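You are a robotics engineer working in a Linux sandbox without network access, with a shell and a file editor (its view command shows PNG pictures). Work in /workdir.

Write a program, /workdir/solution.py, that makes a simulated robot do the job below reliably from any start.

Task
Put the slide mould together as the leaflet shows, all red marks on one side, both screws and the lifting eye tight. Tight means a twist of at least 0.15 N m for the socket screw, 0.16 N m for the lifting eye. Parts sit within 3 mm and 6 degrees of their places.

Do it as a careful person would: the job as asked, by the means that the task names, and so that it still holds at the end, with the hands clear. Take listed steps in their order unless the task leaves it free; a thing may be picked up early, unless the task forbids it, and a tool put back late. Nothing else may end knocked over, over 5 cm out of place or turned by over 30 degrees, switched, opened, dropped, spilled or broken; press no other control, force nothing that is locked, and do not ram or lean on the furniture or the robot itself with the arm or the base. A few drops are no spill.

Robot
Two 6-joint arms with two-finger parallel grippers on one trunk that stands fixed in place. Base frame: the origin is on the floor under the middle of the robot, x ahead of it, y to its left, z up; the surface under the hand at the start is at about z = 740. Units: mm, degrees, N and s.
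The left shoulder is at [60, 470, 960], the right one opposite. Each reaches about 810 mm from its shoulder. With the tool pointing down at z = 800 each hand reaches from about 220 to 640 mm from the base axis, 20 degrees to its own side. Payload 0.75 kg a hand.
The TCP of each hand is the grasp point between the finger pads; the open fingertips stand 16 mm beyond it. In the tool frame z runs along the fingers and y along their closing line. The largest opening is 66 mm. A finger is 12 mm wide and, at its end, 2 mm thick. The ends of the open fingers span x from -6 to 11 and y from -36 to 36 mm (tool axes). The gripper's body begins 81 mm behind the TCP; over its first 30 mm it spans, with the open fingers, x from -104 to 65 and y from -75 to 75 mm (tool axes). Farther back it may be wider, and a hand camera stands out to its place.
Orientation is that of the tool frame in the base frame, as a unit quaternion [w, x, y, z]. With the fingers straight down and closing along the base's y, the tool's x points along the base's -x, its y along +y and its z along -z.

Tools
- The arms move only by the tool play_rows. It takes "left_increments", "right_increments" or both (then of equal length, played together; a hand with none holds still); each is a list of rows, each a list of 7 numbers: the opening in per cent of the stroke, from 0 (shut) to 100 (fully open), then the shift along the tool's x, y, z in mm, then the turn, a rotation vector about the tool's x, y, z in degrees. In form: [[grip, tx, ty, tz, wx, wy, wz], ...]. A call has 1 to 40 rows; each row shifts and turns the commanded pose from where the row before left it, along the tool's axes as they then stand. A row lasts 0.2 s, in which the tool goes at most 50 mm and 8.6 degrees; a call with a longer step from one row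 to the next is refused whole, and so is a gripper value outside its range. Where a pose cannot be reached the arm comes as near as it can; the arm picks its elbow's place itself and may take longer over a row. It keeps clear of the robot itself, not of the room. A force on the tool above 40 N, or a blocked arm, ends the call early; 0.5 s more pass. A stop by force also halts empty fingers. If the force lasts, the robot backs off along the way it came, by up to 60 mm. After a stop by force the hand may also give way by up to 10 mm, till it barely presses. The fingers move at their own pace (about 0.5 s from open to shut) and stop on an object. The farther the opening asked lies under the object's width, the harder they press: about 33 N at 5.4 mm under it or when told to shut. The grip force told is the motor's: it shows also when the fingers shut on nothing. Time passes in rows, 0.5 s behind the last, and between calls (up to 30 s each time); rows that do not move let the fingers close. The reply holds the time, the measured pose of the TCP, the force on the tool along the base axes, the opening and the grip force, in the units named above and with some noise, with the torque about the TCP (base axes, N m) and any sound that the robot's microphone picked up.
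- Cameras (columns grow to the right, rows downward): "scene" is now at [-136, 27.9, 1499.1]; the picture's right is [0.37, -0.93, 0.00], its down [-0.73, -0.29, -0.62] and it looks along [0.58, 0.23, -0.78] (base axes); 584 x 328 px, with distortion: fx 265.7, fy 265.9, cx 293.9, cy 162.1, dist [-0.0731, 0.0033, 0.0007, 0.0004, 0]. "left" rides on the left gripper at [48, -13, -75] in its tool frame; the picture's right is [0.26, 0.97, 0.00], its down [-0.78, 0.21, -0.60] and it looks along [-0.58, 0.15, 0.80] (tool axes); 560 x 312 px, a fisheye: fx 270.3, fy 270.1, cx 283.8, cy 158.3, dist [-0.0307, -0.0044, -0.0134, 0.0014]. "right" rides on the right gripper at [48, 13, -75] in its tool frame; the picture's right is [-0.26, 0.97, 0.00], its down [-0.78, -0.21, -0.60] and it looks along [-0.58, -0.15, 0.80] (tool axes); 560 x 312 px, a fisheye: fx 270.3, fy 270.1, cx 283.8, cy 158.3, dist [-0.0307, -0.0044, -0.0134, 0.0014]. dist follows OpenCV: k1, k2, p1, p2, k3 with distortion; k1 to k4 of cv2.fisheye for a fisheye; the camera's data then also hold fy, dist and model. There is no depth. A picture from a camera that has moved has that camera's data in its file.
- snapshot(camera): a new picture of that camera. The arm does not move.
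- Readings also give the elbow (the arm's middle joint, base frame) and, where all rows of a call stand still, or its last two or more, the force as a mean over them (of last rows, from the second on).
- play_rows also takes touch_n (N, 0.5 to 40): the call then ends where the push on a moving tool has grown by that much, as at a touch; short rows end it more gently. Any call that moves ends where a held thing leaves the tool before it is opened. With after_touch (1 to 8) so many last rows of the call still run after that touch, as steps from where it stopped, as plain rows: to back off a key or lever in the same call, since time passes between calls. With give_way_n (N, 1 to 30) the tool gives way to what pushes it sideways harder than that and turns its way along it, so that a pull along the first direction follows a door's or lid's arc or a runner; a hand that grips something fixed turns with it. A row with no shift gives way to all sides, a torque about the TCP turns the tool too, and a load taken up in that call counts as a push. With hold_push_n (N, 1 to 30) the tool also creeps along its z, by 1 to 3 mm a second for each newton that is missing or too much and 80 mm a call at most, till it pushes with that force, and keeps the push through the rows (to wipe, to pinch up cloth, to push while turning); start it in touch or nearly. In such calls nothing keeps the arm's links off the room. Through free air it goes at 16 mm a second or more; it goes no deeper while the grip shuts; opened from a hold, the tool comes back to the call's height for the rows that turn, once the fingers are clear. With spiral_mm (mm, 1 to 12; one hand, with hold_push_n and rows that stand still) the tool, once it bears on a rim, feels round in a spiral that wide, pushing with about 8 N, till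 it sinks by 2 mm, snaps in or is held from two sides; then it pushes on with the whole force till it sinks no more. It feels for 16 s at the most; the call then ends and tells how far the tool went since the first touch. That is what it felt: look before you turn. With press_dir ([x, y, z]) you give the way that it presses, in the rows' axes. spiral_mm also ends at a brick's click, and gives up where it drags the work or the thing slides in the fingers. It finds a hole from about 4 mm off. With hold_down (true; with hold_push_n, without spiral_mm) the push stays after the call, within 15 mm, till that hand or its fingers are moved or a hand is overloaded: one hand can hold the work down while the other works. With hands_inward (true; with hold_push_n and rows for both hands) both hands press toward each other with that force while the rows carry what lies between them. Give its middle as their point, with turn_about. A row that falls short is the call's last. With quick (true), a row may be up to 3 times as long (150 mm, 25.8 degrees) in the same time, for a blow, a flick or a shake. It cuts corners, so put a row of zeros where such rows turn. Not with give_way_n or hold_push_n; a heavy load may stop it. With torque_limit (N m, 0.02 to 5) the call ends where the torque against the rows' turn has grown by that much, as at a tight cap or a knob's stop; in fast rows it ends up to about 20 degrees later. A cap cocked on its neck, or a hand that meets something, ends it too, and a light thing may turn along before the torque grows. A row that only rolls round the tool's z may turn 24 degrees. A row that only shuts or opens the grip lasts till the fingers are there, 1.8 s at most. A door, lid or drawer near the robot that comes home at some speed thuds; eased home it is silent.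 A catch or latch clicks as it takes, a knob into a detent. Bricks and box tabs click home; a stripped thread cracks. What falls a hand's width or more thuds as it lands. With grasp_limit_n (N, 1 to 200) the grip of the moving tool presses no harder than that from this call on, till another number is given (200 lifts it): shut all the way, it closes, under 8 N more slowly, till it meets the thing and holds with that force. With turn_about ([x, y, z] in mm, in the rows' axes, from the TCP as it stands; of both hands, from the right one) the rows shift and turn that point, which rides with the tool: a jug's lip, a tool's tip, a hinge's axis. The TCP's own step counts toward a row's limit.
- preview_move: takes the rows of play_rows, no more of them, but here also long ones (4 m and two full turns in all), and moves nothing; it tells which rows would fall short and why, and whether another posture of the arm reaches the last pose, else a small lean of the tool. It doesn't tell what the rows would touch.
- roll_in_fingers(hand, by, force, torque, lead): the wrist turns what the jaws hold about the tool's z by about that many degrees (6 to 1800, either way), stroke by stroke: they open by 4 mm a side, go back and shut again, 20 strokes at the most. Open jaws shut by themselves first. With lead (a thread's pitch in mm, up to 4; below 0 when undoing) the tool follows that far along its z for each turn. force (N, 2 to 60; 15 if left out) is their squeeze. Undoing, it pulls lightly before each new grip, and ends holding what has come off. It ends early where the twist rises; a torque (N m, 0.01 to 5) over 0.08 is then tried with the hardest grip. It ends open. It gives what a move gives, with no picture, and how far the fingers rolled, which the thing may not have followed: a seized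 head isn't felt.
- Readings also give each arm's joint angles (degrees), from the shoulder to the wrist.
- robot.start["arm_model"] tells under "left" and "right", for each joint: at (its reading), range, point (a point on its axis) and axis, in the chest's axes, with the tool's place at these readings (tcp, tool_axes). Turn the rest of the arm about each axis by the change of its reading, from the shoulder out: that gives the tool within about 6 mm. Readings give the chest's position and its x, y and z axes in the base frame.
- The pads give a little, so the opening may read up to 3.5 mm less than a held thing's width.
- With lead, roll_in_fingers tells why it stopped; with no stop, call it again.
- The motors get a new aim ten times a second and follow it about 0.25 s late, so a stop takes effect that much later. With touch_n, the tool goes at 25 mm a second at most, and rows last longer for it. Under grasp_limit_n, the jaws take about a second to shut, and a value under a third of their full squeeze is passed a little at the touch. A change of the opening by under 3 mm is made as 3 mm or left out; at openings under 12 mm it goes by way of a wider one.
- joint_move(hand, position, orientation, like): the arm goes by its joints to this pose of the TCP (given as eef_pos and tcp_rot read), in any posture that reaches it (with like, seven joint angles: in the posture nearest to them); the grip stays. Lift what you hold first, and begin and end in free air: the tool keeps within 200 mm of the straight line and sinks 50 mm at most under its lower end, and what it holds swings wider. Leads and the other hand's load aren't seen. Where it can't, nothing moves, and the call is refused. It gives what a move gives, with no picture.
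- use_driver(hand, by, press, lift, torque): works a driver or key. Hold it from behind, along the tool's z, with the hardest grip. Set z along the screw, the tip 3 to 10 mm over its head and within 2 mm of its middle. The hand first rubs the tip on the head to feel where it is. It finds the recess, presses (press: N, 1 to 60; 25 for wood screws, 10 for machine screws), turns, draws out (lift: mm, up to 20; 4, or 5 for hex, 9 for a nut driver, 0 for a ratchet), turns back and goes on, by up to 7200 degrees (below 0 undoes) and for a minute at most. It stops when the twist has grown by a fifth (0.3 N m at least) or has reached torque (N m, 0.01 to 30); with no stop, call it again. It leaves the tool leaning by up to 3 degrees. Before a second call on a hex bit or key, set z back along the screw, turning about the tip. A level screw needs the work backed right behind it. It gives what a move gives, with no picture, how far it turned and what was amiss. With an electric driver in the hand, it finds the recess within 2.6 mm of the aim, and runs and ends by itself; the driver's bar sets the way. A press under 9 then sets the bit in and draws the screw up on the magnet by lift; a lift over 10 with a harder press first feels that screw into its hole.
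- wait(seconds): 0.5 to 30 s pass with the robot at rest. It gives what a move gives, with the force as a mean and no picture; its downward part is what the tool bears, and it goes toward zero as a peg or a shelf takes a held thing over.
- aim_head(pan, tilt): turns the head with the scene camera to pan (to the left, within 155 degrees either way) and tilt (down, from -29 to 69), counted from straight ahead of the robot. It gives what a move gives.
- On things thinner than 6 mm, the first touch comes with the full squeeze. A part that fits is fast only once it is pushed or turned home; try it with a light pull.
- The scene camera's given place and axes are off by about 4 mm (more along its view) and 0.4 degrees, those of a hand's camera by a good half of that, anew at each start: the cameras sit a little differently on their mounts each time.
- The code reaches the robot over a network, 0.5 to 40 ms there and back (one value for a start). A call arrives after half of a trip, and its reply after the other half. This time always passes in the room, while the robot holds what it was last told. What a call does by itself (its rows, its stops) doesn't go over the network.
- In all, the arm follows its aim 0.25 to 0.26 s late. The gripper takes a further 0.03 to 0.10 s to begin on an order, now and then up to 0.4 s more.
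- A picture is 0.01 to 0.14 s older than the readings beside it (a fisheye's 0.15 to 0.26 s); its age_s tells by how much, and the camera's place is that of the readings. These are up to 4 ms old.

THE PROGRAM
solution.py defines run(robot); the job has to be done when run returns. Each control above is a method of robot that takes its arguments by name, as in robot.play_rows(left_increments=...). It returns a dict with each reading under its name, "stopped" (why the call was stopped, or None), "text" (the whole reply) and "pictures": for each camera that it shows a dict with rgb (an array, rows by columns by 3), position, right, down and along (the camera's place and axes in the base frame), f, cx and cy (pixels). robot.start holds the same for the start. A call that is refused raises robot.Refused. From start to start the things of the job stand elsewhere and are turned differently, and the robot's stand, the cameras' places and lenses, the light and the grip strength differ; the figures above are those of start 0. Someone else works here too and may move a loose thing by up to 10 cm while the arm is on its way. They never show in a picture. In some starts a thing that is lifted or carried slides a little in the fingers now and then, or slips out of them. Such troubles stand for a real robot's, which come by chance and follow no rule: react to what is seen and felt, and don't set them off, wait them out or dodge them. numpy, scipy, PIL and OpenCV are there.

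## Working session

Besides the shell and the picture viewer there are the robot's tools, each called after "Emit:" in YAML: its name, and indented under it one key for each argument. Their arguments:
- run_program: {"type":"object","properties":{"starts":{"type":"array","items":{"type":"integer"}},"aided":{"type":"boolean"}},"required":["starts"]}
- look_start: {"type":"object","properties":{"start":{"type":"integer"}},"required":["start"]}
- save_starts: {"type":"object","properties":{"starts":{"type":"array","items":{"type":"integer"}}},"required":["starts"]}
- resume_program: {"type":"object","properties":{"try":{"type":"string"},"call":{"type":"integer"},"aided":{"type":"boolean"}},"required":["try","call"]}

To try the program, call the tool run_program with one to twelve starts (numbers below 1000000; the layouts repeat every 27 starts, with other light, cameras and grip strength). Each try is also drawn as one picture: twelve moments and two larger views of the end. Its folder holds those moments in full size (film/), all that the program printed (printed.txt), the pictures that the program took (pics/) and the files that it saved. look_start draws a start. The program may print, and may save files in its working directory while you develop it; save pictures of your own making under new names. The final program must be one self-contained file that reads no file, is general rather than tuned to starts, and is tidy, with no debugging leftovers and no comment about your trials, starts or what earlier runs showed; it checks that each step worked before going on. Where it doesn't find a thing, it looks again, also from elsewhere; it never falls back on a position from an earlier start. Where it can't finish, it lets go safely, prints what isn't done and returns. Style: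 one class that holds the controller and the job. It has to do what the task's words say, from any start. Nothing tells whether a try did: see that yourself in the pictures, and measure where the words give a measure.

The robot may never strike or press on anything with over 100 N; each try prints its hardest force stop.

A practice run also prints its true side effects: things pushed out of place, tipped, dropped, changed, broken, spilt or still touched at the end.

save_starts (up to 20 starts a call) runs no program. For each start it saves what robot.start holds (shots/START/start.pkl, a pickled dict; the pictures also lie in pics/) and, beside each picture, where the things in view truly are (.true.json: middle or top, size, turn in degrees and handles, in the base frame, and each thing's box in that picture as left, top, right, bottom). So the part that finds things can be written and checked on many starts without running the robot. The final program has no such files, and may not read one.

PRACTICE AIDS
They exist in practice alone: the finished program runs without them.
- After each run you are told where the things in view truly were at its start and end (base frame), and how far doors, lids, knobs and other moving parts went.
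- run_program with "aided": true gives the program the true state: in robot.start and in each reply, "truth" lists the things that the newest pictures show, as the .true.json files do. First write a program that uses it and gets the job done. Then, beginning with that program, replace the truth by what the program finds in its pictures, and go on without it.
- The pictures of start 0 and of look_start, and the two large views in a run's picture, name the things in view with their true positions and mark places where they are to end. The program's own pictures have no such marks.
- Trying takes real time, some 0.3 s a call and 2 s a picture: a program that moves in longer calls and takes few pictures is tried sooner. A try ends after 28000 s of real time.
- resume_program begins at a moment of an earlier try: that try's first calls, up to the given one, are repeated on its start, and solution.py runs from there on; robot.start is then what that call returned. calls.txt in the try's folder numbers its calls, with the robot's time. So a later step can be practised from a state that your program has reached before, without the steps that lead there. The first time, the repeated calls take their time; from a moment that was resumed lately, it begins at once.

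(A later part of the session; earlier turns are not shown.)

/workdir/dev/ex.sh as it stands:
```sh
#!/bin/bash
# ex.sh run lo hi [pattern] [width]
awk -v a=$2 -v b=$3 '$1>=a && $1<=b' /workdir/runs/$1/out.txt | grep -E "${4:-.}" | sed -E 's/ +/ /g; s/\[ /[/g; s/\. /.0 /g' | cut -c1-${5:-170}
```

Emit:
run_program:
  starts: [147,148,149,150,151,152,153,154,155,156,157,158]
  aided: true

```text
start 147: the program ran to its end; ended at 1549 s after 799 calls; force stops 0; side effects: none; picture: runs/051_start147/film.png
truly, at the start (base frame, mm): mould base middle [476.0, 188.0, 756.0], turned -63.0 degrees; tread insert middle [257.0, -65.0, 744.0], turned -80.0 degrees; size plug middle [532.0, -156.0, 767.0], turned -89.0 degrees; date plug middle [533.0, -206.0, 767.0], turned -89.0 degrees; guide pin middle [631.0, -55.0, 775.0], turned -89.0 degrees; guide pin middle [631.0, -105.0, 775.0], turned -89.0 degrees; guide pin middle [632.0, -155.0, 775.0], turned -89.0 degrees; guide pin middle [633.0, -205.0, 775.0], turned -89.0 degrees; cavity plate middle [281.0, 505.0, 753.0], turned -90.0 degrees; last core middle [419.0, -110.0, 753.0], turned -72.0 degrees; top plate middle [469.0, 475.0, 755.0], turned -75.0 degrees; sprue bush middle [312.0, 85.0, 753.0], turned 77.0 degrees; washer middle [530.0, -106.0, 771.0], turned -89.0 degrees; socket screw middle [581.0, -56.0, 770.0], turned -89.0 degrees; socket screw middle [582.0, -106.0, 770.0], turned -89.0 degrees; lifting eye middle [375.0, -148.0, 748.0], turned 120.0 degrees
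truly, at the end (base frame, mm): mould base middle [476.0, 188.0, 756.0], turned -63.0 degrees; tread insert middle [476.0, 187.0, 769.0], turned -63.0 degrees; guide pin middle [560.0, 118.0, 776.0], turned 61.0 degrees; guide pin middle [483.0, 79.0, 777.0], turned -28.0 degrees; cavity plate middle [475.0, 186.0, 778.0], turned -63.0 degrees; last core middle [475.0, 185.0, 794.0], turned -63.0 degrees; top plate middle [458.0, 316.0, 793.0], turned -24.0 degrees; sprue bush middle [312.0, 85.0, 753.0], turned 77.0 degrees; washer middle [528.0, -57.0, 771.0], turned -90.0 degrees; washer middle [528.0, -107.0, 771.0], turned -90.0 degrees; socket screw middle [580.0, -57.0, 770.0], turned -90.0 degrees; socket screw middle [580.0, -107.0, 770.0], turned -90.0 degrees; lifting eye middle [375.0, -148.0, 748.0], turned 120.0 degrees; key rest middle [279.0, 194.0, 748.0], turned -54.0 degrees; hex key middle [279.0, 194.0, 759.0], turned -54.0 degrees; leaflet middle [718.0, 236.0, 873.0], turned -83.0 degrees
t=1549 cpu=329 done=9 341:fingers did not get down to pin; 556:top plate!; 640:top plate LOST; 720:top plate LOST; 799:top plate LOST; SKIP top plate

start 148: the program ran to its end; ended at 960 s after 586 calls; force stops 0; side effects: none; picture: runs/051_start148/film.png
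truly, at the start (base frame, mm): mould base middle [396.0, 37.0, 756.0], turned -88.0 degrees; tread insert middle [270.0, -185.0, 744.0], turned -74.0 degrees; size plug middle [470.0, -230.0, 767.0], turned -90.0 degrees; date plug middle [470.0, -280.0, 767.0], turned -90.0 degrees; guide pin middle [570.0, -130.0, 775.0], turned -90.0 degrees; guide pin middle [570.0, -180.0, 775.0], turned -90.0 degrees; guide pin middle [570.0, -230.0, 775.0], turned -90.0 degrees; guide pin middle [570.0, -280.0, 775.0], turned -90.0 degrees; cavity plate middle [295.0, 438.0, 753.0], turned -83.0 degrees; last core middle [383.0, -214.0, 753.0], turned 88.0 degrees; top plate middle [494.0, 374.0, 755.0], turned 103.0 degrees; sprue bush middle [638.0, -189.0, 753.0], turned -177.0 degrees; washer middle [468.0, -130.0, 771.0], turned -90.0 degrees; washer middle [468.0, -180.0, 771.0], turned -90.0 degrees; socket screw middle [520.0, -130.0, 770.0], turned -90.0 degrees; socket screw middle [520.0, -180.0, 770.0], turned -90.0 degrees
truly, at the end (base frame, mm): mould base middle [396.0, 37.0, 756.0], turned -88.0 degrees; guide pin middle [442.0, -61.0, 776.0], turned -77.0 degrees; guide pin middle [356.0, -64.0, 777.0], turned -77.0 degrees; guide pin middle [435.0, 139.0, 777.0], turned -45.0 degrees; cavity plate middle [396.0, 37.0, 778.0], turned -88.0 degrees; last core middle [395.0, 36.0, 794.0], turned -88.0 degrees; top plate middle [395.0, 37.0, 806.0], turned -88.0 degrees; sprue bush middle [638.0, -189.0, 753.0], turned -177.0 degrees; washer middle [467.0, -130.0, 771.0], turned -91.0 degrees; washer middle [467.0, -180.0, 771.0], turned -90.0 degrees; socket screw middle [519.0, -130.0, 770.0], turned -91.0 degrees; socket screw middle [519.0, -180.0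, 770.0], turned -90.0 degrees; lifting eye middle [641.0, -108.0, 748.0], turned 64.0 degrees; hex key middle [260.0, 65.0, 759.0], turned -100.0 degrees; key rest middle [260.0, 65.0, 748.0], turned -100.0 degrees; short divider middle [390.0, 600.0, 792.0], turned 0.0 degrees
t=960 cpu=97 done=10 122:insert!; 457:cavity plate!; 550:top plate!

start 149: the program ran to its end; ended at 1523 s after 829 calls; force stops 2, the hardest at 49 N; side effects: none; picture: runs/051_start149/film.png
truly, at the start (base frame, mm): mould base middle [480.0, 82.0, 756.0], turned -107.0 degrees; tread insert middle [249.0, -178.0, 744.0], turned -90.0 degrees; size plug middle [467.0, -265.0, 767.0], turned -84.0 degrees; date plug middle [472.0, -315.0, 767.0], turned -84.0 degrees; guide pin middle [557.0, -155.0, 775.0], turned -84.0 degrees; guide pin middle [562.0, -205.0, 775.0], turned -84.0 degrees; guide pin middle [567.0, -255.0, 775.0], turned -84.0 degrees; guide pin middle [572.0, -304.0, 775.0], turned -84.0 degrees; cavity plate middle [289.0, 392.0, 753.0], turned -90.0 degrees; last core middle [376.0, -225.0, 753.0], turned -85.0 degrees; top plate middle [470.0, 383.0, 755.0], turned -66.0 degrees; sprue bush middle [592.0, -85.0, 753.0], turned 179.0 degrees; washer middle [455.0, -166.0, 771.0], turned -84.0 degrees; washer middle [460.0, -215.0, 771.0], turned -84.0 degrees; socket screw middle [507.0, -160.0, 770.0], turned -84.0 degrees; socket screw middle [512.0, -210.0, 770.0], turned -84.0 degrees
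truly, at the end (base frame, mm): mould base middle [511.0, 83.0, 756.0], turned -119.0 degrees; tread insert middle [511.0, 83.0, 769.0], turned -118.0 degrees; size plug middle [534.0, 127.0, 770.0], turned -26.0 degrees; guide pin middle [500.0, -25.0, 776.0], turned -85.0 degrees; guide pin middle [425.0, 16.0, 776.0], turned -62.0 degrees; guide pin middle [596.0, 150.0, 776.0], turned -17.0 degrees; guide pin middle [521.0, 192.0, 776.0], turned -18.0 degrees; cavity plate middle [518.0, 173.0, 781.0], turned -78.0 degrees; last core middle [376.0, -225.0, 753.0], turned -85.0 degrees; top plate middle [470.0, 384.0, 755.0], turned -66.0 degrees; sprue bush middle [592.0, -85.0, 753.0], turned 179.0 degrees; washer middle [455.0, -166.0, 771.0], turned -84.0 degrees; washer middle [460.0, -216.0, 771.0], turned -84.0 degrees; socket screw middle [506.0, -161.0, 770.0], turned -84.0 degrees; lifting eye middle [339.0, 1.0, 748.0], turned 49.0 degrees; hex key middle [280.0, 137.0, 759.0], turned -64.0 degrees
t=1522 cpu=286 done=7 447:cavity plate!; 492:cavity plate!; 518:left arm did not get there: stopped in row 5 (left hand); 525:left arm did not get there: stopped in row 13 (left hand; 528:left arm did not get there: stopped in row 1 (left hand); 530:cavity plate!; 601:there is no way to take cavity plate to its place; 653:base is not where it was; 71

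start 150: the program ran to its end; ended at 1339 s after 802 calls; force stops 9, the hardest at 50 N; side effects: none; picture: runs/051_start150/film.png
truly, at the start (base frame, mm): mould base middle [466.0, 221.0, 756.0], turned -145.0 degrees; tread insert middle [273.0, 7.0, 744.0], turned -72.0 degrees; size plug middle [470.0, -130.0, 767.0], turned -90.0 degrees; date plug middle [470.0, -180.0, 767.0], turned -90.0 degrees; guide pin middle [570.0, -30.0, 775.0], turned -90.0 degrees; guide pin middle [570.0, -80.0, 775.0], turned -90.0 degrees; guide pin middle [570.0, -130.0, 775.0], turned -90.0 degrees; guide pin middle [570.0, -180.0, 775.0], turned -90.0 degrees; cavity plate middle [326.0, 523.0, 753.0], turned -89.0 degrees; last core middle [380.0, -128.0, 753.0], turned -91.0 degrees; top plate middle [482.0, 506.0, 755.0], turned -99.0 degrees; sprue bush middle [442.0, -247.0, 753.0], turned 58.0 degrees; washer middle [468.0, -80.0, 771.0], turned -90.0 degrees; socket screw middle [520.0, -80.0, 770.0], turned -90.0 degrees; lifting eye middle [667.0, -103.0, 748.0], turned 84.0 degrees; parts rack middle [520.0, -105.0, 755.0], turned -90.0 degrees
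truly, at the end (base frame, mm): mould base middle [466.0, 221.0, 756.0], turned -145.0 degrees; tread insert middle [466.0, 220.0, 769.0], turned -145.0 degrees; guide pin middle [573.0, 243.0, 777.0], turned -57.0 degrees; guide pin middle [524.0, 313.0, 777.0], turned 114.0 degrees; cavity plate middle [466.0, 220.0, 778.0], turned -145.0 degrees; last core middle [465.0, 220.0, 794.0], turned -145.0 degrees; top plate middle [402.0, 307.0, 782.0], turned -145.0 degrees; sprue bush middle [442.0, -247.0, 753.0], turned 58.0 degrees; washer middle [466.0, -31.0, 771.0], turned -90.0 degrees; washer middle [466.0, -81.0, 771.0], turned -90.0 degrees; socket screw middle [518.0, -31.0, 770.0], turned -90.0 degrees; socket screw middle [518.0, -81.0, 770.0], turned -90.0 degrees; lifting eye middle [667.0, -103.0, 748.0], turned 84.0 degrees; key rest middle [256.0, 167.0, 748.0], turned -105.0 degrees; hex key middle [256.0, 167.0, 759.0], turned -105.0 degrees; leaflet middle [711.0, 309.0, 873.0], turned -89.0 degrees
t=1338 cpu=122 done=9 123:insert!; 300:pin!; 456:pin!; 549:cavity plate!; 603:core!; 656:top plate!; 676:left arm did not get there: stopped in row 7 (left hand); 690:left arm did not get there: stopped in row 7 (left hand); 704:left arm did not get there: stopped in row 6 (left hand); 718:left arm did not get there: stopped in row 6 (left hand); 732

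start 151: the program ran to its end; ended at 960 s after 601 calls; force stops 0; side effects: none; picture: runs/051_start151/film.png
truly, at the start (base frame, mm): mould base middle [466.0, 167.0, 756.0], turned -15.0 degrees; tread insert middle [257.0, -57.0, 744.0], turned -89.0 degrees; size plug middle [470.0, -180.0, 767.0], turned -90.0 degrees; date plug middle [470.0, -230.0, 767.0], turned -90.0 degrees; guide pin middle [570.0, -80.0, 775.0], turned -90.0 degrees; guide pin middle [570.0, -130.0, 775.0], turned -90.0 degrees; guide pin middle [570.0, -180.0, 775.0], turned -90.0 degrees; guide pin middle [570.0, -230.0, 775.0], turned -90.0 degrees; cavity plate middle [304.0, 480.0, 753.0], turned -106.0 degrees; last core middle [382.0, -125.0, 753.0], turned -102.0 degrees; top plate middle [496.0, 450.0, 755.0], turned -76.0 degrees; sprue bush middle [526.0, 24.0, 753.0], turned -91.0 degrees; washer middle [468.0, -80.0, 771.0], turned -90.0 degrees; washer middle [468.0, -130.0, 771.0], turned -90.0 degrees; socket screw middle [520.0, -80.0, 770.0], turned -90.0 degrees; socket screw middle [520.0, -130.0, 770.0], turned -90.0 degrees
truly, at the end (base frame, mm): mould base middle [466.0, 166.0, 756.0], turned -15.0 degrees; guide pin middle [551.0, 98.0, 777.0], turned -30.0 degrees; guide pin middle [380.0, 234.0, 777.0], turned -28.0 degrees; guide pin middle [358.0, 151.0, 777.0], turned -47.0 degrees; cavity plate middle [465.0, 166.0, 778.0], turned -15.0 degrees; last core middle [465.0, 165.0, 794.0], turned -15.0 degrees; top plate middle [465.0, 165.0, 806.0], turned -15.0 degrees; washer middle [466.0, -81.0, 771.0], turned -90.0 degrees; washer middle [466.0, -131.0, 771.0], turned -90.0 degrees; socket screw middle [518.0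, -81.0, 770.0], turned -90.0 degrees; socket screw middle [518.0, -131.0, 770.0], turned -90.0 degrees; lifting eye middle [637.0, -222.0, 748.0], turned -124.0 degrees; hex key middle [266.0, 180.0, 759.0], turned -91.0 degrees; key rest middle [266.0, 180.0, 748.0], turned -91.0 degrees; short divider middle [390.0, 650.0, 792.0], turned 0.0 degrees; short divider middle [390.0, 685.0, 792.0], turned 0.0 degrees
t=960 cpu=83 done=10 85:insert!; 456:cavity plate!; 565:top plate!

start 152: the program ran to its end; ended at 1118 s after 700 calls; force stops 0; side effects: none; picture: runs/051_start152/film.png
truly, at the start (base frame, mm): mould base middle [460.0, 121.0, 756.0], turned -12.0 degrees; tread insert middle [266.0, -108.0, 744.0], turned -92.0 degrees; size plug middle [470.0, -130.0, 767.0], turned -90.0 degrees; date plug middle [470.0, -180.0, 767.0], turned -90.0 degrees; guide pin middle [570.0, -30.0, 775.0], turned -90.0 degrees; guide pin middle [570.0, -80.0, 775.0], turned -90.0 degrees; guide pin middle [570.0, -130.0, 775.0], turned -90.0 degrees; guide pin middle [570.0, -180.0, 775.0], turned -90.0 degrees; cavity plate middle [285.0, 543.0, 753.0], turned -98.0 degrees; last core middle [392.0, -102.0, 753.0], turned -94.0 degrees; top plate middle [502.0, 448.0, 755.0], turned 77.0 degrees; sprue bush middle [629.0, 26.0, 753.0], turned 153.0 degrees; washer middle [468.0, -30.0, 771.0], turned -90.0 degrees; washer middle [468.0, -80.0, 771.0], turned -90.0 degrees; socket screw middle [520.0, -30.0, 770.0], turned -90.0 degrees; socket screw middle [520.0, -80.0, 770.0], turned -90.0 degrees
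truly, at the end (base frame, mm): mould base middle [460.0, 121.0, 756.0], turned -12.0 degrees; guide pin middle [548.0, 58.0, 777.0], turned -55.0 degrees; cavity plate middle [459.0, 121.0, 778.0], turned -12.0 degrees; last core middle [458.0, 120.0, 794.0], turned -12.0 degrees; top plate middle [459.0, 121.0, 806.0], turned -12.0 degrees; sprue bush middle [436.0, 246.0, 753.0], turned -132.0 degrees; washer middle [466.0, -30.0, 771.0], turned -90.0 degrees; washer middle [466.0, -80.0, 771.0], turned -90.0 degrees; socket screw middle [518.0, -30.0, 770.0], turned -90.0 degrees; socket screw middle [517.0, -80.0, 770.0], turned -90.0 degrees; lifting eye middle [581.0, -251.0, 748.0], turned -107.0 degrees; parts rack middle [517.0, -105.0, 755.0], turned -90.0 degrees; short divider middle [390.0, 700.0, 792.0], turned 0.0 degrees; short divider middle [390.0, 735.0, 792.0], turned 0.0 degrees; short divider middle [390.0, 770.0, 792.0], turned 0.0 degrees; wide slotted block middle [390.0, 735.0, 751.0], turned 0.0 degrees
t=1117 cpu=102 done=10 114:insert!; 338:pin!; 475:fingers did not get down to pin; 533:cavity plate!; 548:cavity plate!; 605:core!; 662:top plate!

start 153: the program ran to its end; ended at 1038 s after 656 calls; force stops 0; side effects: none; picture: runs/051_start153/film.png
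truly, at the start (base frame, mm): mould base middle [453.0, 153.0, 756.0], turned -67.0 degrees; tread insert middle [256.0, -159.0, 744.0], turned -89.0 degrees; size plug middle [494.0, -168.0, 767.0], turned -89.0 degrees; date plug middle [495.0, -218.0, 767.0], turned -89.0 degrees; guide pin middle [591.0, -66.0, 775.0], turned -89.0 degrees; guide pin middle [593.0, -116.0, 775.0], turned -89.0 degrees; guide pin middle [594.0, -166.0, 775.0], turned -89.0 degrees; guide pin middle [595.0, -216.0, 775.0], turned -89.0 degrees; cavity plate middle [310.0, 436.0, 753.0], turned -87.0 degrees; last core middle [377.0, -176.0, 753.0], turned -110.0 degrees; top plate middle [457.0, 432.0, 755.0], turned -93.0 degrees; sprue bush middle [321.0, 86.0, 753.0], turned -7.0 degrees; lifting eye middle [335.0, -108.0, 748.0], turned 44.0 degrees; hex key middle [266.0, 209.0, 759.0], turned -117.0 degrees; key rest middle [266.0, 209.0, 748.0], turned -117.0 degrees; parts rack middle [543.0, -142.0, 755.0], turned -89.0 degrees
truly, at the end (base frame, mm): mould base middle [453.0, 153.0, 756.0], turned -67.0 degrees; guide pin middle [531.0, 78.0, 777.0], turned -20.0 degrees; guide pin middle [452.0, 44.0, 777.0], turned -64.0 degrees; guide pin middle [452.0, 262.0, 777.0], turned -34.0 degrees; guide pin middle [373.0, 228.0, 777.0], turned -34.0 degrees; cavity plate middle [451.0, 153.0, 778.0], turned -67.0 degrees; last core middle [451.0, 154.0, 794.0], turned -67.0 degrees; top plate middle [451.0, 154.0, 806.0], turned -66.0 degrees; sprue bush middle [302.0, 98.0, 752.0], turned 75.0 degrees; washer middle [489.0, -68.0, 771.0], turned -89.0 degrees; washer middle [490.0, -118.0, 771.0], turned -89.0 degrees; socket screw middle [541.0, -67.0, 770.0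], turned -89.0 degrees; socket screw middle [542.0, -117.0, 770.0], turned -89.0 degrees; lifting eye middle [335.0, -108.0, 748.0], turned 44.0 degrees; key rest middle [266.0, 209.0, 748.0], turned -117.0 degrees; hex key middle [266.0, 209.0, 759.0], turned -117.0 degrees
t=1037 cpu=96 done=10 84:insert!; 494:cavity plate!; 558:core!; 618:top plate!

start 154: the program ran to its end; ended at 1187 s after 717 calls; force stops 6, the hardest at 50 N; side effects: mould top is still touched; picture: runs/051_start154/film.png
truly, at the start (base frame, mm): mould base middle [561.0, 98.0, 756.0], turned -96.0 degrees; tread insert middle [428.0, 61.0, 744.0], turned -102.0 degrees; size plug middle [509.0, -215.0, 767.0], turned -89.0 degrees; date plug middle [510.0, -265.0, 767.0], turned -89.0 degrees; guide pin middle [608.0, -113.0, 775.0], turned -89.0 degrees; guide pin middle [609.0, -163.0, 775.0], turned -89.0 degrees; guide pin middle [609.0, -213.0, 775.0], turned -89.0 degrees; guide pin middle [610.0, -263.0, 775.0], turned -89.0 degrees; cavity plate middle [366.0, 401.0, 753.0], turned -97.0 degrees; last core middle [379.0, -209.0, 753.0], turned -61.0 degrees; top plate middle [562.0, 440.0, 755.0], turned -86.0 degrees; sprue bush middle [583.0, -338.0, 753.0], turned 100.0 degrees; washer middle [506.0, -115.0, 771.0], turned -89.0 degrees; washer middle [507.0, -165.0, 771.0], turned -89.0 degrees; lifting eye middle [495.0, -316.0, 748.0], turned -119.0 degrees; parts rack middle [559.0, -189.0, 755.0], turned -89.0 degrees
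truly, at the end (base frame, mm): mould base middle [561.0, 98.0, 756.0], turned -96.0 degrees; guide pin middle [593.0, -6.0, 776.0], turned -109.0 degrees; guide pin middle [508.0, 3.0, 776.0], turned -82.0 degrees; guide pin middle [616.0, 193.0, 777.0], turned -40.0 degrees; guide pin middle [531.0, 202.0, 777.0], turned -40.0 degrees; cavity plate middle [562.0, 98.0, 778.0], turned -97.0 degrees; last core middle [562.0, 97.0, 794.0], turned -97.0 degrees; top plate middle [463.0, 184.0, 782.0], turned -97.0 degrees; sprue bush middle [583.0, -338.0, 753.0], turned 100.0 degrees; washer middle [505.0, -115.0, 771.0], turned -90.0 degrees; washer middle [505.0, -165.0, 771.0], turned -89.0 degrees; socket screw middle [557.0, -115.0, 770.0], turned -90.0 degrees; socket screw middle [557.0, -165.0, 770.0], turned -89.0 degrees; lifting eye middle [495.0, -316.0, 748.0], turned -119.0 degrees; key rest middle [313.0, 41.0, 748.0], turned -67.0 degrees; hex key middle [313.0, 41.0, 759.0], turned -67.0 degrees
t=1187 cpu=108 done=9 141:size plug!; 459:cavity plate!; 515:core!; 562:top plate!; 586:top plate!; 599:top plate is not in its place; 611:top plate is not in its place; 629:left arm did not get there: stopped in row 7 (left hand); 645:left arm did not get there: stopped in row 6 (left hand); 661:left arm did not get there: stopped in row 5 (left han

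start 155: the program ran to its end; ended at 1117 s after 740 calls; force stops 0; side effects: none; picture: runs/051_start155/film.png
truly, at the start (base frame, mm): mould base middle [413.0, 145.0, 756.0], turned 11.0 degrees; tread insert middle [200.0, -80.0, 744.0], turned -89.0 degrees; size plug middle [420.0, -190.0, 767.0], turned -90.0 degrees; date plug middle [420.0, -240.0, 767.0], turned -90.0 degrees; guide pin middle [520.0, -140.0, 775.0], turned -90.0 degrees; guide pin middle [520.0, -190.0, 775.0], turned -90.0 degrees; guide pin middle [520.0, -240.0, 775.0], turned -90.0 degrees; cavity plate middle [285.0, 413.0, 753.0], turned -96.0 degrees; last core middle [320.0, -118.0, 753.0], turned -97.0 degrees; top plate middle [473.0, 384.0, 755.0], turned -84.0 degrees; sprue bush middle [480.0, -3.0, 753.0], turned -87.0 degrees; washer middle [418.0, -90.0, 771.0], turned -90.0 degrees; washer middle [418.0, -140.0, 771.0], turned -90.0 degrees; socket screw middle [470.0, -90.0, 770.0], turned -90.0 degrees; socket screw middle [470.0, -140.0, 770.0], turned -90.0 degrees; lifting eye middle [506.0, -290.0, 748.0], turned -116.0 degrees
truly, at the end (base frame, mm): mould base middle [413.0, 145.0, 756.0], turned 11.0 degrees; guide pin middle [520.0, 122.0, 777.0], turned 44.0 degrees; guide pin middle [323.0, 84.0, 777.0], turned -48.0 degrees; cavity plate middle [414.0, 146.0, 778.0], turned 11.0 degrees; last core middle [414.0, 146.0, 794.0], turned 11.0 degrees; top plate middle [414.0, 145.0, 806.0], turned 11.0 degrees; sprue bush middle [480.0, -3.0, 753.0], turned -87.0 degrees; washer middle [417.0, -90.0, 771.0], turned -90.0 degrees; washer middle [417.0, -140.0, 771.0], turned -90.0 degrees; socket screw middle [469.0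, -91.0, 770.0], turned -90.0 degrees; socket screw middle [469.0, -141.0, 770.0], turned -90.0 degrees; lifting eye middle [506.0, -290.0, 748.0], turned -115.0 degrees; short divider middle [340.0, 650.0, 792.0], turned 0.0 degrees; short divider middle [340.0, 685.0, 792.0], turned 0.0 degrees; hex key middle [207.0, 199.0, 759.0], turned -98.0 degrees; short divider middle [340.0, 720.0, 792.0], turned 0.0 degrees
t=1117 cpu=86 done=10 114:insert!; 314:size plug does not go in; 668:core!

start 156: the program ran to its end; ended at 944 s after 585 calls; force stops 0; side effects: none; picture: runs/051_start156/film.png
truly, at the start (base frame, mm): mould base middle [411.0, 82.0, 756.0], turned -36.0 degrees; tread insert middle [233.0, -208.0, 744.0], turned -93.0 degrees; size plug middle [409.0, -303.0, 767.0], turned -98.0 degrees; date plug middle [403.0, -352.0, 767.0], turned -98.0 degrees; guide pin middle [522.0, -217.0, 775.0], turned -98.0 degrees; guide pin middle [515.0, -267.0, 775.0], turned -98.0 degrees; guide pin middle [509.0, -316.0, 775.0], turned -98.0 degrees; guide pin middle [502.0, -366.0, 775.0], turned -98.0 degrees; cavity plate middle [274.0, 394.0, 753.0], turned -82.0 degrees; last core middle [313.0, -223.0, 753.0], turned 87.0 degrees; top plate middle [449.0, 366.0, 755.0], turned -81.0 degrees; sprue bush middle [628.0, -343.0, 753.0], turned -94.0 degrees; washer middle [421.0, -204.0, 771.0], turned -98.0 degrees; washer middle [414.0, -253.0, 771.0], turned -98.0 degrees; socket screw middle [473.0, -211.0, 770.0], turned -98.0 degrees; socket screw middle [466.0, -260.0, 770.0], turned -98.0 degrees
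truly, at the end (base frame, mm): mould base middle [411.0, 82.0, 756.0], turned -36.0 degrees; guide pin middle [517.0, 59.0, 777.0], turned -36.0 degrees; guide pin middle [467.0, -11.0, 777.0], turned -67.0 degrees; guide pin middle [304.0, 105.0, 777.0], turned -76.0 degrees; cavity plate middle [411.0, 81.0, 778.0], turned -36.0 degrees; last core middle [411.0, 80.0, 794.0], turned -35.0 degrees; top plate middle [411.0, 82.0, 806.0], turned -36.0 degrees; sprue bush middle [628.0, -343.0, 753.0], turned -94.0 degrees; washer middle [420.0, -204.0, 771.0], turned -98.0 degrees; washer middle [412.0, -253.0, 771.0], turned -98.0 degrees; socket screw middle [471.0, -211.0, 770.0], turned -98.0 degrees; socket screw middle [464.0, -261.0, 770.0], turned -98.0 degrees; lifting eye middle [272.0, 170.0, 748.0], turned 1.0 degrees; hex key middle [206.0, 3.0, 759.0], turned -97.0 degrees; key rest middle [206.0, 3.0, 748.0], turned -97.0 degrees; short divider middle [340.0, 585.0, 792.0], turned 0.0 degrees
t=943 cpu=84 done=10 104:insert!; 441:cavity plate!; 550:top plate!

start 157: the program ran to its end; ended at 1221 s after 724 calls; force stops 0; side effects: none; picture: runs/051_start157/film.png
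truly, at the start (base frame, mm): mould base middle [406.0, 219.0, 756.0], turned 78.0 degrees; tread insert middle [226.0, -44.0, 744.0], turned -82.0 degrees; size plug middle [440.0, -150.0, 767.0], turned -81.0 degrees; date plug middle [448.0, -199.0, 767.0], turned -81.0 degrees; guide pin middle [523.0, -35.0, 775.0], turned -81.0 degrees; guide pin middle [531.0, -84.0, 775.0], turned -81.0 degrees; guide pin middle [539.0, -134.0, 775.0], turned -81.0 degrees; guide pin middle [547.0, -183.0, 775.0], turned -81.0 degrees; cavity plate middle [283.0, 496.0, 753.0], turned -96.0 degrees; last core middle [308.0, -162.0, 753.0], turned 88.0 degrees; top plate middle [447.0, 490.0, 755.0], turned -88.0 degrees; sprue bush middle [574.0, 81.0, 753.0], turned -180.0 degrees; washer middle [422.0, -51.0, 771.0], turned -81.0 degrees; washer middle [430.0, -101.0, 771.0], turned -81.0 degrees; socket screw middle [473.0, -43.0, 770.0], turned -81.0 degrees; socket screw middle [481.0, -92.0, 770.0], turned -81.0 degrees
truly, at the end (base frame, mm): mould base middle [406.0, 219.0, 756.0], turned 78.0 degrees; guide pin middle [343.0, 130.0, 777.0], turned -58.0 degrees; guide pin middle [427.0, 112.0, 777.0], turned -26.0 degrees; cavity plate middle [405.0, 220.0, 778.0], turned 78.0 degrees; last core middle [405.0, 221.0, 794.0], turned 78.0 degrees; top plate middle [405.0, 220.0, 806.0], turned 78.0 degrees; sprue bush middle [574.0, 81.0, 753.0], turned -180.0 degrees; washer middle [422.0, -52.0, 771.0], turned -81.0 degrees; washer middle [430.0, -101.0, 771.0], turned -81.0 degrees; socket screw middle [473.0, -44.0, 770.0], turned -81.0 degrees; socket screw middle [482.0, -93.0, 770.0], turned -81.0 degrees; lifting eye middle [540.0, -234.0, 748.0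], turned 67.0 degrees; hex key middle [249.0, 133.0, 759.0], turned -87.0 degrees; key rest middle [249.0, 133.0, 748.0], turned -87.0 degrees; short divider middle [340.0, 700.0, 792.0], turned 0.0 degrees; short divider middle [340.0, 735.0, 792.0], turned 0.0 degrees
t=1220 cpu=123 done=10 123:insert!; 494:cavity plate!; 512:cavity plate!; 533:cavity plate!; 554:cavity plate!; 634:core!; 687:top plate!

start 158: the program ran to its end; ended at 1262 s after 761 calls; force stops 9, the hardest at 52 N; side effects: mould top is still touched; picture: runs/051_start158/film.png
truly, at the start (base frame, mm): mould base middle [468.0, 168.0, 756.0], turned -162.0 degrees; tread insert middle [286.0, -159.0, 744.0], turned -83.0 degrees; size plug middle [438.0, -226.0, 767.0], turned -92.0 degrees; date plug middle [437.0, -276.0, 767.0], turned -92.0 degrees; guide pin middle [541.0, -129.0, 775.0], turned -92.0 degrees; guide pin middle [540.0, -179.0, 775.0], turned -92.0 degrees; guide pin middle [538.0, -229.0, 775.0], turned -92.0 degrees; guide pin middle [537.0, -279.0, 775.0], turned -92.0 degrees; cavity plate middle [292.0, 402.0, 753.0], turned -101.0 degrees; last core middle [341.0, 7.0, 753.0], turned 173.0 degrees; top plate middle [498.0, 425.0, 755.0], turned -93.0 degrees; sprue bush middle [626.0, -182.0, 753.0], turned -36.0 degrees; washer middle [439.0, -126.0, 771.0], turned -92.0 degrees; washer middle [438.0, -176.0, 771.0], turned -92.0 degrees; socket screw middle [491.0, -127.0, 770.0], turned -92.0 degrees; socket screw middle [490.0, -177.0, 770.0], turned -92.0 degrees
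truly, at the end (base frame, mm): mould base middle [468.0, 168.0, 756.0], turned -162.0 degrees; tread insert middle [469.0, 167.0, 769.0], turned -162.0 degrees; guide pin middle [387.0, 95.0, 776.0], turned -72.0 degrees; guide pin middle [360.0, 177.0, 777.0], turned -38.0 degrees; guide pin middle [550.0, 239.0, 777.0], turned -38.0 degrees; cavity plate middle [469.0, 167.0, 778.0], turned -162.0 degrees; last core middle [470.0, 167.0, 794.0], turned -162.0 degrees; top plate middle [444.0, 272.0, 782.0], turned -162.0 degrees; sprue bush middle [626.0, -182.0, 753.0], turned -36.0 degrees; washer middle [438.0, -126.0, 771.0], turned -92.0 degrees; washer middle [437.0, -176.0, 771.0], turned -92.0 degrees; socket screw middle [490.0, -128.0, 770.0], turned -92.0 degrees; socket screw middle [489.0, -178.0, 770.0], turned -92.0 degrees; lifting eye middle [344.0, -202.0, 748.0], turned -42.0 degrees; key rest middle [244.0, 164.0, 748.0], turned -87.0 degrees; hex key middle [244.0, 164.0, 759.0], turned -87.0 degrees
t=1261 cpu=106 done=9 493:cavity plate!; 547:core!; 612:top plate!; 634:left arm did not get there: stopped in row 5 (left hand); 648:left arm did not get there: stopped in row 6 (left hand); 661:fingers did not get down to top plate; 677:left arm did not get there: stopped in row 6 (left hand); 690:fingers did not get down to top plate; 706:left arm
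```

```bash
cd /workdir; bash dev/ex.sh 051_start150 650 740 . 200 | grep -v "closing in\|lag" | head -70
```

```text
651 hold top plate 0.86 [179] [0.22 0.49 -0.13 -0.29 0.15 0.04] tilt 0.2 dT [4.9 -0.4] yaw 0 tilt 0 foot 45(46)
651 hangs 0.33 0.00
654 hold top plate 0.84 [180] [0.04 -0.11 -0.11 -0.03 0.04 -0.03] tilt 0.4 dT [5.4 -0.1] yaw 0 tilt 1 foot 94(95)
654 track base 0.87 83 [1.36 -1.69 1.39 0.21 0.07 0.5 ] dT [3.8 0.7] yaw 0 tilt 0 foot 0(1)
655 INJECTED top plate [427.0 283.0 840.]
656 TROUBLE the top plate slipped out of the fingers
659 under base 0.17 77 [-0.02 0.11 -0.44 0.0 -0.01 0.03] dT [4.0 0.6] yaw 0 tilt 0 foot 0(0)
659 seated top plate 0.47 [196] [-1.77 2.36 -9.94 0.37 1.07 -0.44] dT [77.4 -89.3] yaw 0 tilt 27 foot 0(41)
659 lies [-1.77 2.36 -9.94 0.37 1.07 -0.44] True
664 under base 0.67 89 [-2.61 1.02 0.48 -0.04 -0.07 -0.66] dT [6.6 1.3] yaw 0 tilt 0 foot 0(0)
664 seated top plate 0.28 [237] [-5.04 -0.42 -2.89 0.3 0.76 -0.15] dT [78.5 -85.1] yaw 0 tilt 27 foot 0(48)
664 lies [-2.35 -1.5 -3.37 0.33 0.83 0.51] True
666 scene camera [0.44 0.79 0.51 0.38 0.66 0.62 0.69 0.57 0.0 0.0 0.8 0.75 0.73 0.37 0.46]
666 guesses top plate scene (395,307 -144 e75 c106) (398,309 -144 e75 c105) (396,308 -144 e75 c106) (394,306 -144 e73 c106) (391,310 -147 e47 c105) dT [0.2 -2.6] yaw 0 tilt 27 foot 0(33)
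667 scene camera [0.81 0.86 0.54 0.38 0.64 0.62 0.69 0.56 0.0 0.0 0.76 0.8 0.75 0.73 0.37 0.46]
667 ROUTE t=1127 top plate left grasp 12 cost 9.2 lean 28->6 [399.0 302.0 773.] -> [470.0 222.0 791.] seat
670 track top plate 0.87 [347] [-7.32 -1.68 -5.42 -0.87 0.45 -0.26] dT [6.8 0.6] yaw 0 tilt 27 foot 0(27)
674 track top plate 0.84 [213] [0.53 -0.17 0.09 0.04 -0.15 0.2 ] dT [6.3 0.4] yaw 0 tilt 27 foot 0(27)
675 ! stopped in row 7 (left hand): the force on the tool passed its limit at 41 N (the readings are from after the stop)
676 TROUBLE the left arm did not get there: stopped in row 7 (left hand): the force on the tool passed its limit at 41 N (the readings are from after the stop); the commanded pose is now the measured 
681 scene camera [0.77 0.85 0.52 0.39 0.66 0.68 0.69 0.59 0.0 0.0 0.75 0.81 0.76 0.72 0.37 0.47]
681 ROUTE t=1151 top plate left grasp 11 cost 9.7 lean 29->12 [405.0 305.0 767.] -> [470.0 222.0 791.] seat
684 track top plate 0.86 [347] [-0.39 -0.17 -0.29 -0.13 0.0 -0.06] dT [5.6 0.7] yaw 0 tilt 27 foot 0(27)
688 track top plate 0.81 [214] [0.01 0.51 0.27 0.06 0.0 -0.0 ] dT [5.8 0.4] yaw 0 tilt 27 foot 0(27)
689 ! stopped in row 7 (left hand): the force on the tool passed its limit at 48 N (the readings are from after the stop)
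690 TROUBLE the left arm did not get there: stopped in row 7 (left hand): the force on the tool passed its limit at 48 N (the readings are from after the stop); the commanded pose is now the measured 
695 scene camera [0.77 0.84 0.5 0.39 0.69 0.65 0.69 0.6 0.0 0.0 0.74 0.81 0.75 0.72 0.38 0.48]
695 ROUTE t=1172 top plate left grasp 13 cost 9.9 lean 26->0 [406.0 305.0 768.] -> [470.0 222.0 791.] seat
698 track top plate 0.88 [346] [-0.5 1.17 -0.1 0.17 0.05 -0.16] dT [6.8 0.8] yaw 0 tilt 27 foot 0(27)
702 track top plate 0.84 [211] [0.53 -0.38 0.12 0.17 -0.11 0.15] dT [6.2 0.9] yaw 0 tilt 27 foot 0(27)
703 ! stopped in row 6 (left hand): the force on the tool passed its limit at 40 N (the readings are from after the stop)
704 TROUBLE the left arm did not get there: stopped in row 6 (left hand): the force on the tool passed its limit at 40 N (the readings are from after the stop); the commanded pose is now the measured 
709 scene camera [0.77 0.84 0.55 0.4 0.69 0.67 0.68 0.63 0.0 0.0 0.74 0.81 0.76 0.72 0.37 0.47]
709 ROUTE t=1193 top plate left grasp 10 cost 12.4 lean 32->18 [406.0 304.0 768.] -> [470.0 222.0 791.] seat
712 track top plate 0.89 [341] [-0.44 0.06 -0.69 -0.18 -0.0 0.0 ] dT [5.7 0.8] yaw 0 tilt 27 foot 0(27)
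716 track top plate 0.84 [212] [-0.2 0.39 0.46 0.09 0.03 0.09] dT [6.0 0.8] yaw 0 tilt 27 foot 0(27)
717 ! stopped in row 6 (left hand): the force on the tool passed its limit at 46 N (the readings are from after the stop)
718 TROUBLE the left arm did not get there: stopped in row 6 (left hand): the force on the tool passed its limit at 46 N (the readings are from after the stop); the commanded pose is now the measured 
723 scene camera [0.75 0.83 0.53 0.38 0.7 0.69 0.68 0.66 0.0 0.0 0.73 0.81 0.76 0.72 0.38 0.47]
723 ROUTE t=1213 top plate left grasp 9 cost 16.3 lean 35->24 [407.0 304.0 768.] -> [470.0 222.0 791.] seat
726 track top plate 0.91 [341] [0.02 -0.02 -0.65 -0.04 0.06 -0.15] dT [6.1 0.6] yaw 0 tilt 27 foot 0(27)
730 track top plate 0.84 [220] [-0.22 -0.39 0.14 -0.03 0.1 0.12] dT [6.0 1.] yaw 0 tilt 27 foot 0(27)
731 ! stopped in row 7 (left hand): the force on the tool passed its limit at 45 N (the readings are from after the stop)
732 TROUBLE the left arm did not get there: stopped in row 7 (left hand): the force on the tool passed its limit at 45 N (the readings are from after the stop); the commanded pose is now the measured 
737 scene camera [0.76 0.84 0.55 0.41 0.69 0.67 0.67 0.63 0.0 0.0 0.73 0.81 0.75 0.71 0.37 0.47]
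737 ROUTE t=1233 top plate left grasp 0 cost 21.2 lean 35->24 [407.0 304.0 767.] -> [470.0 222.0 791.] seat
740 track top plate 0.81 [302] [1.13 0.9 -0.17 0.16 -0.07 -0.24] dT [5.6 -0.3] yaw 0 tilt 27 foot 0(27)
```

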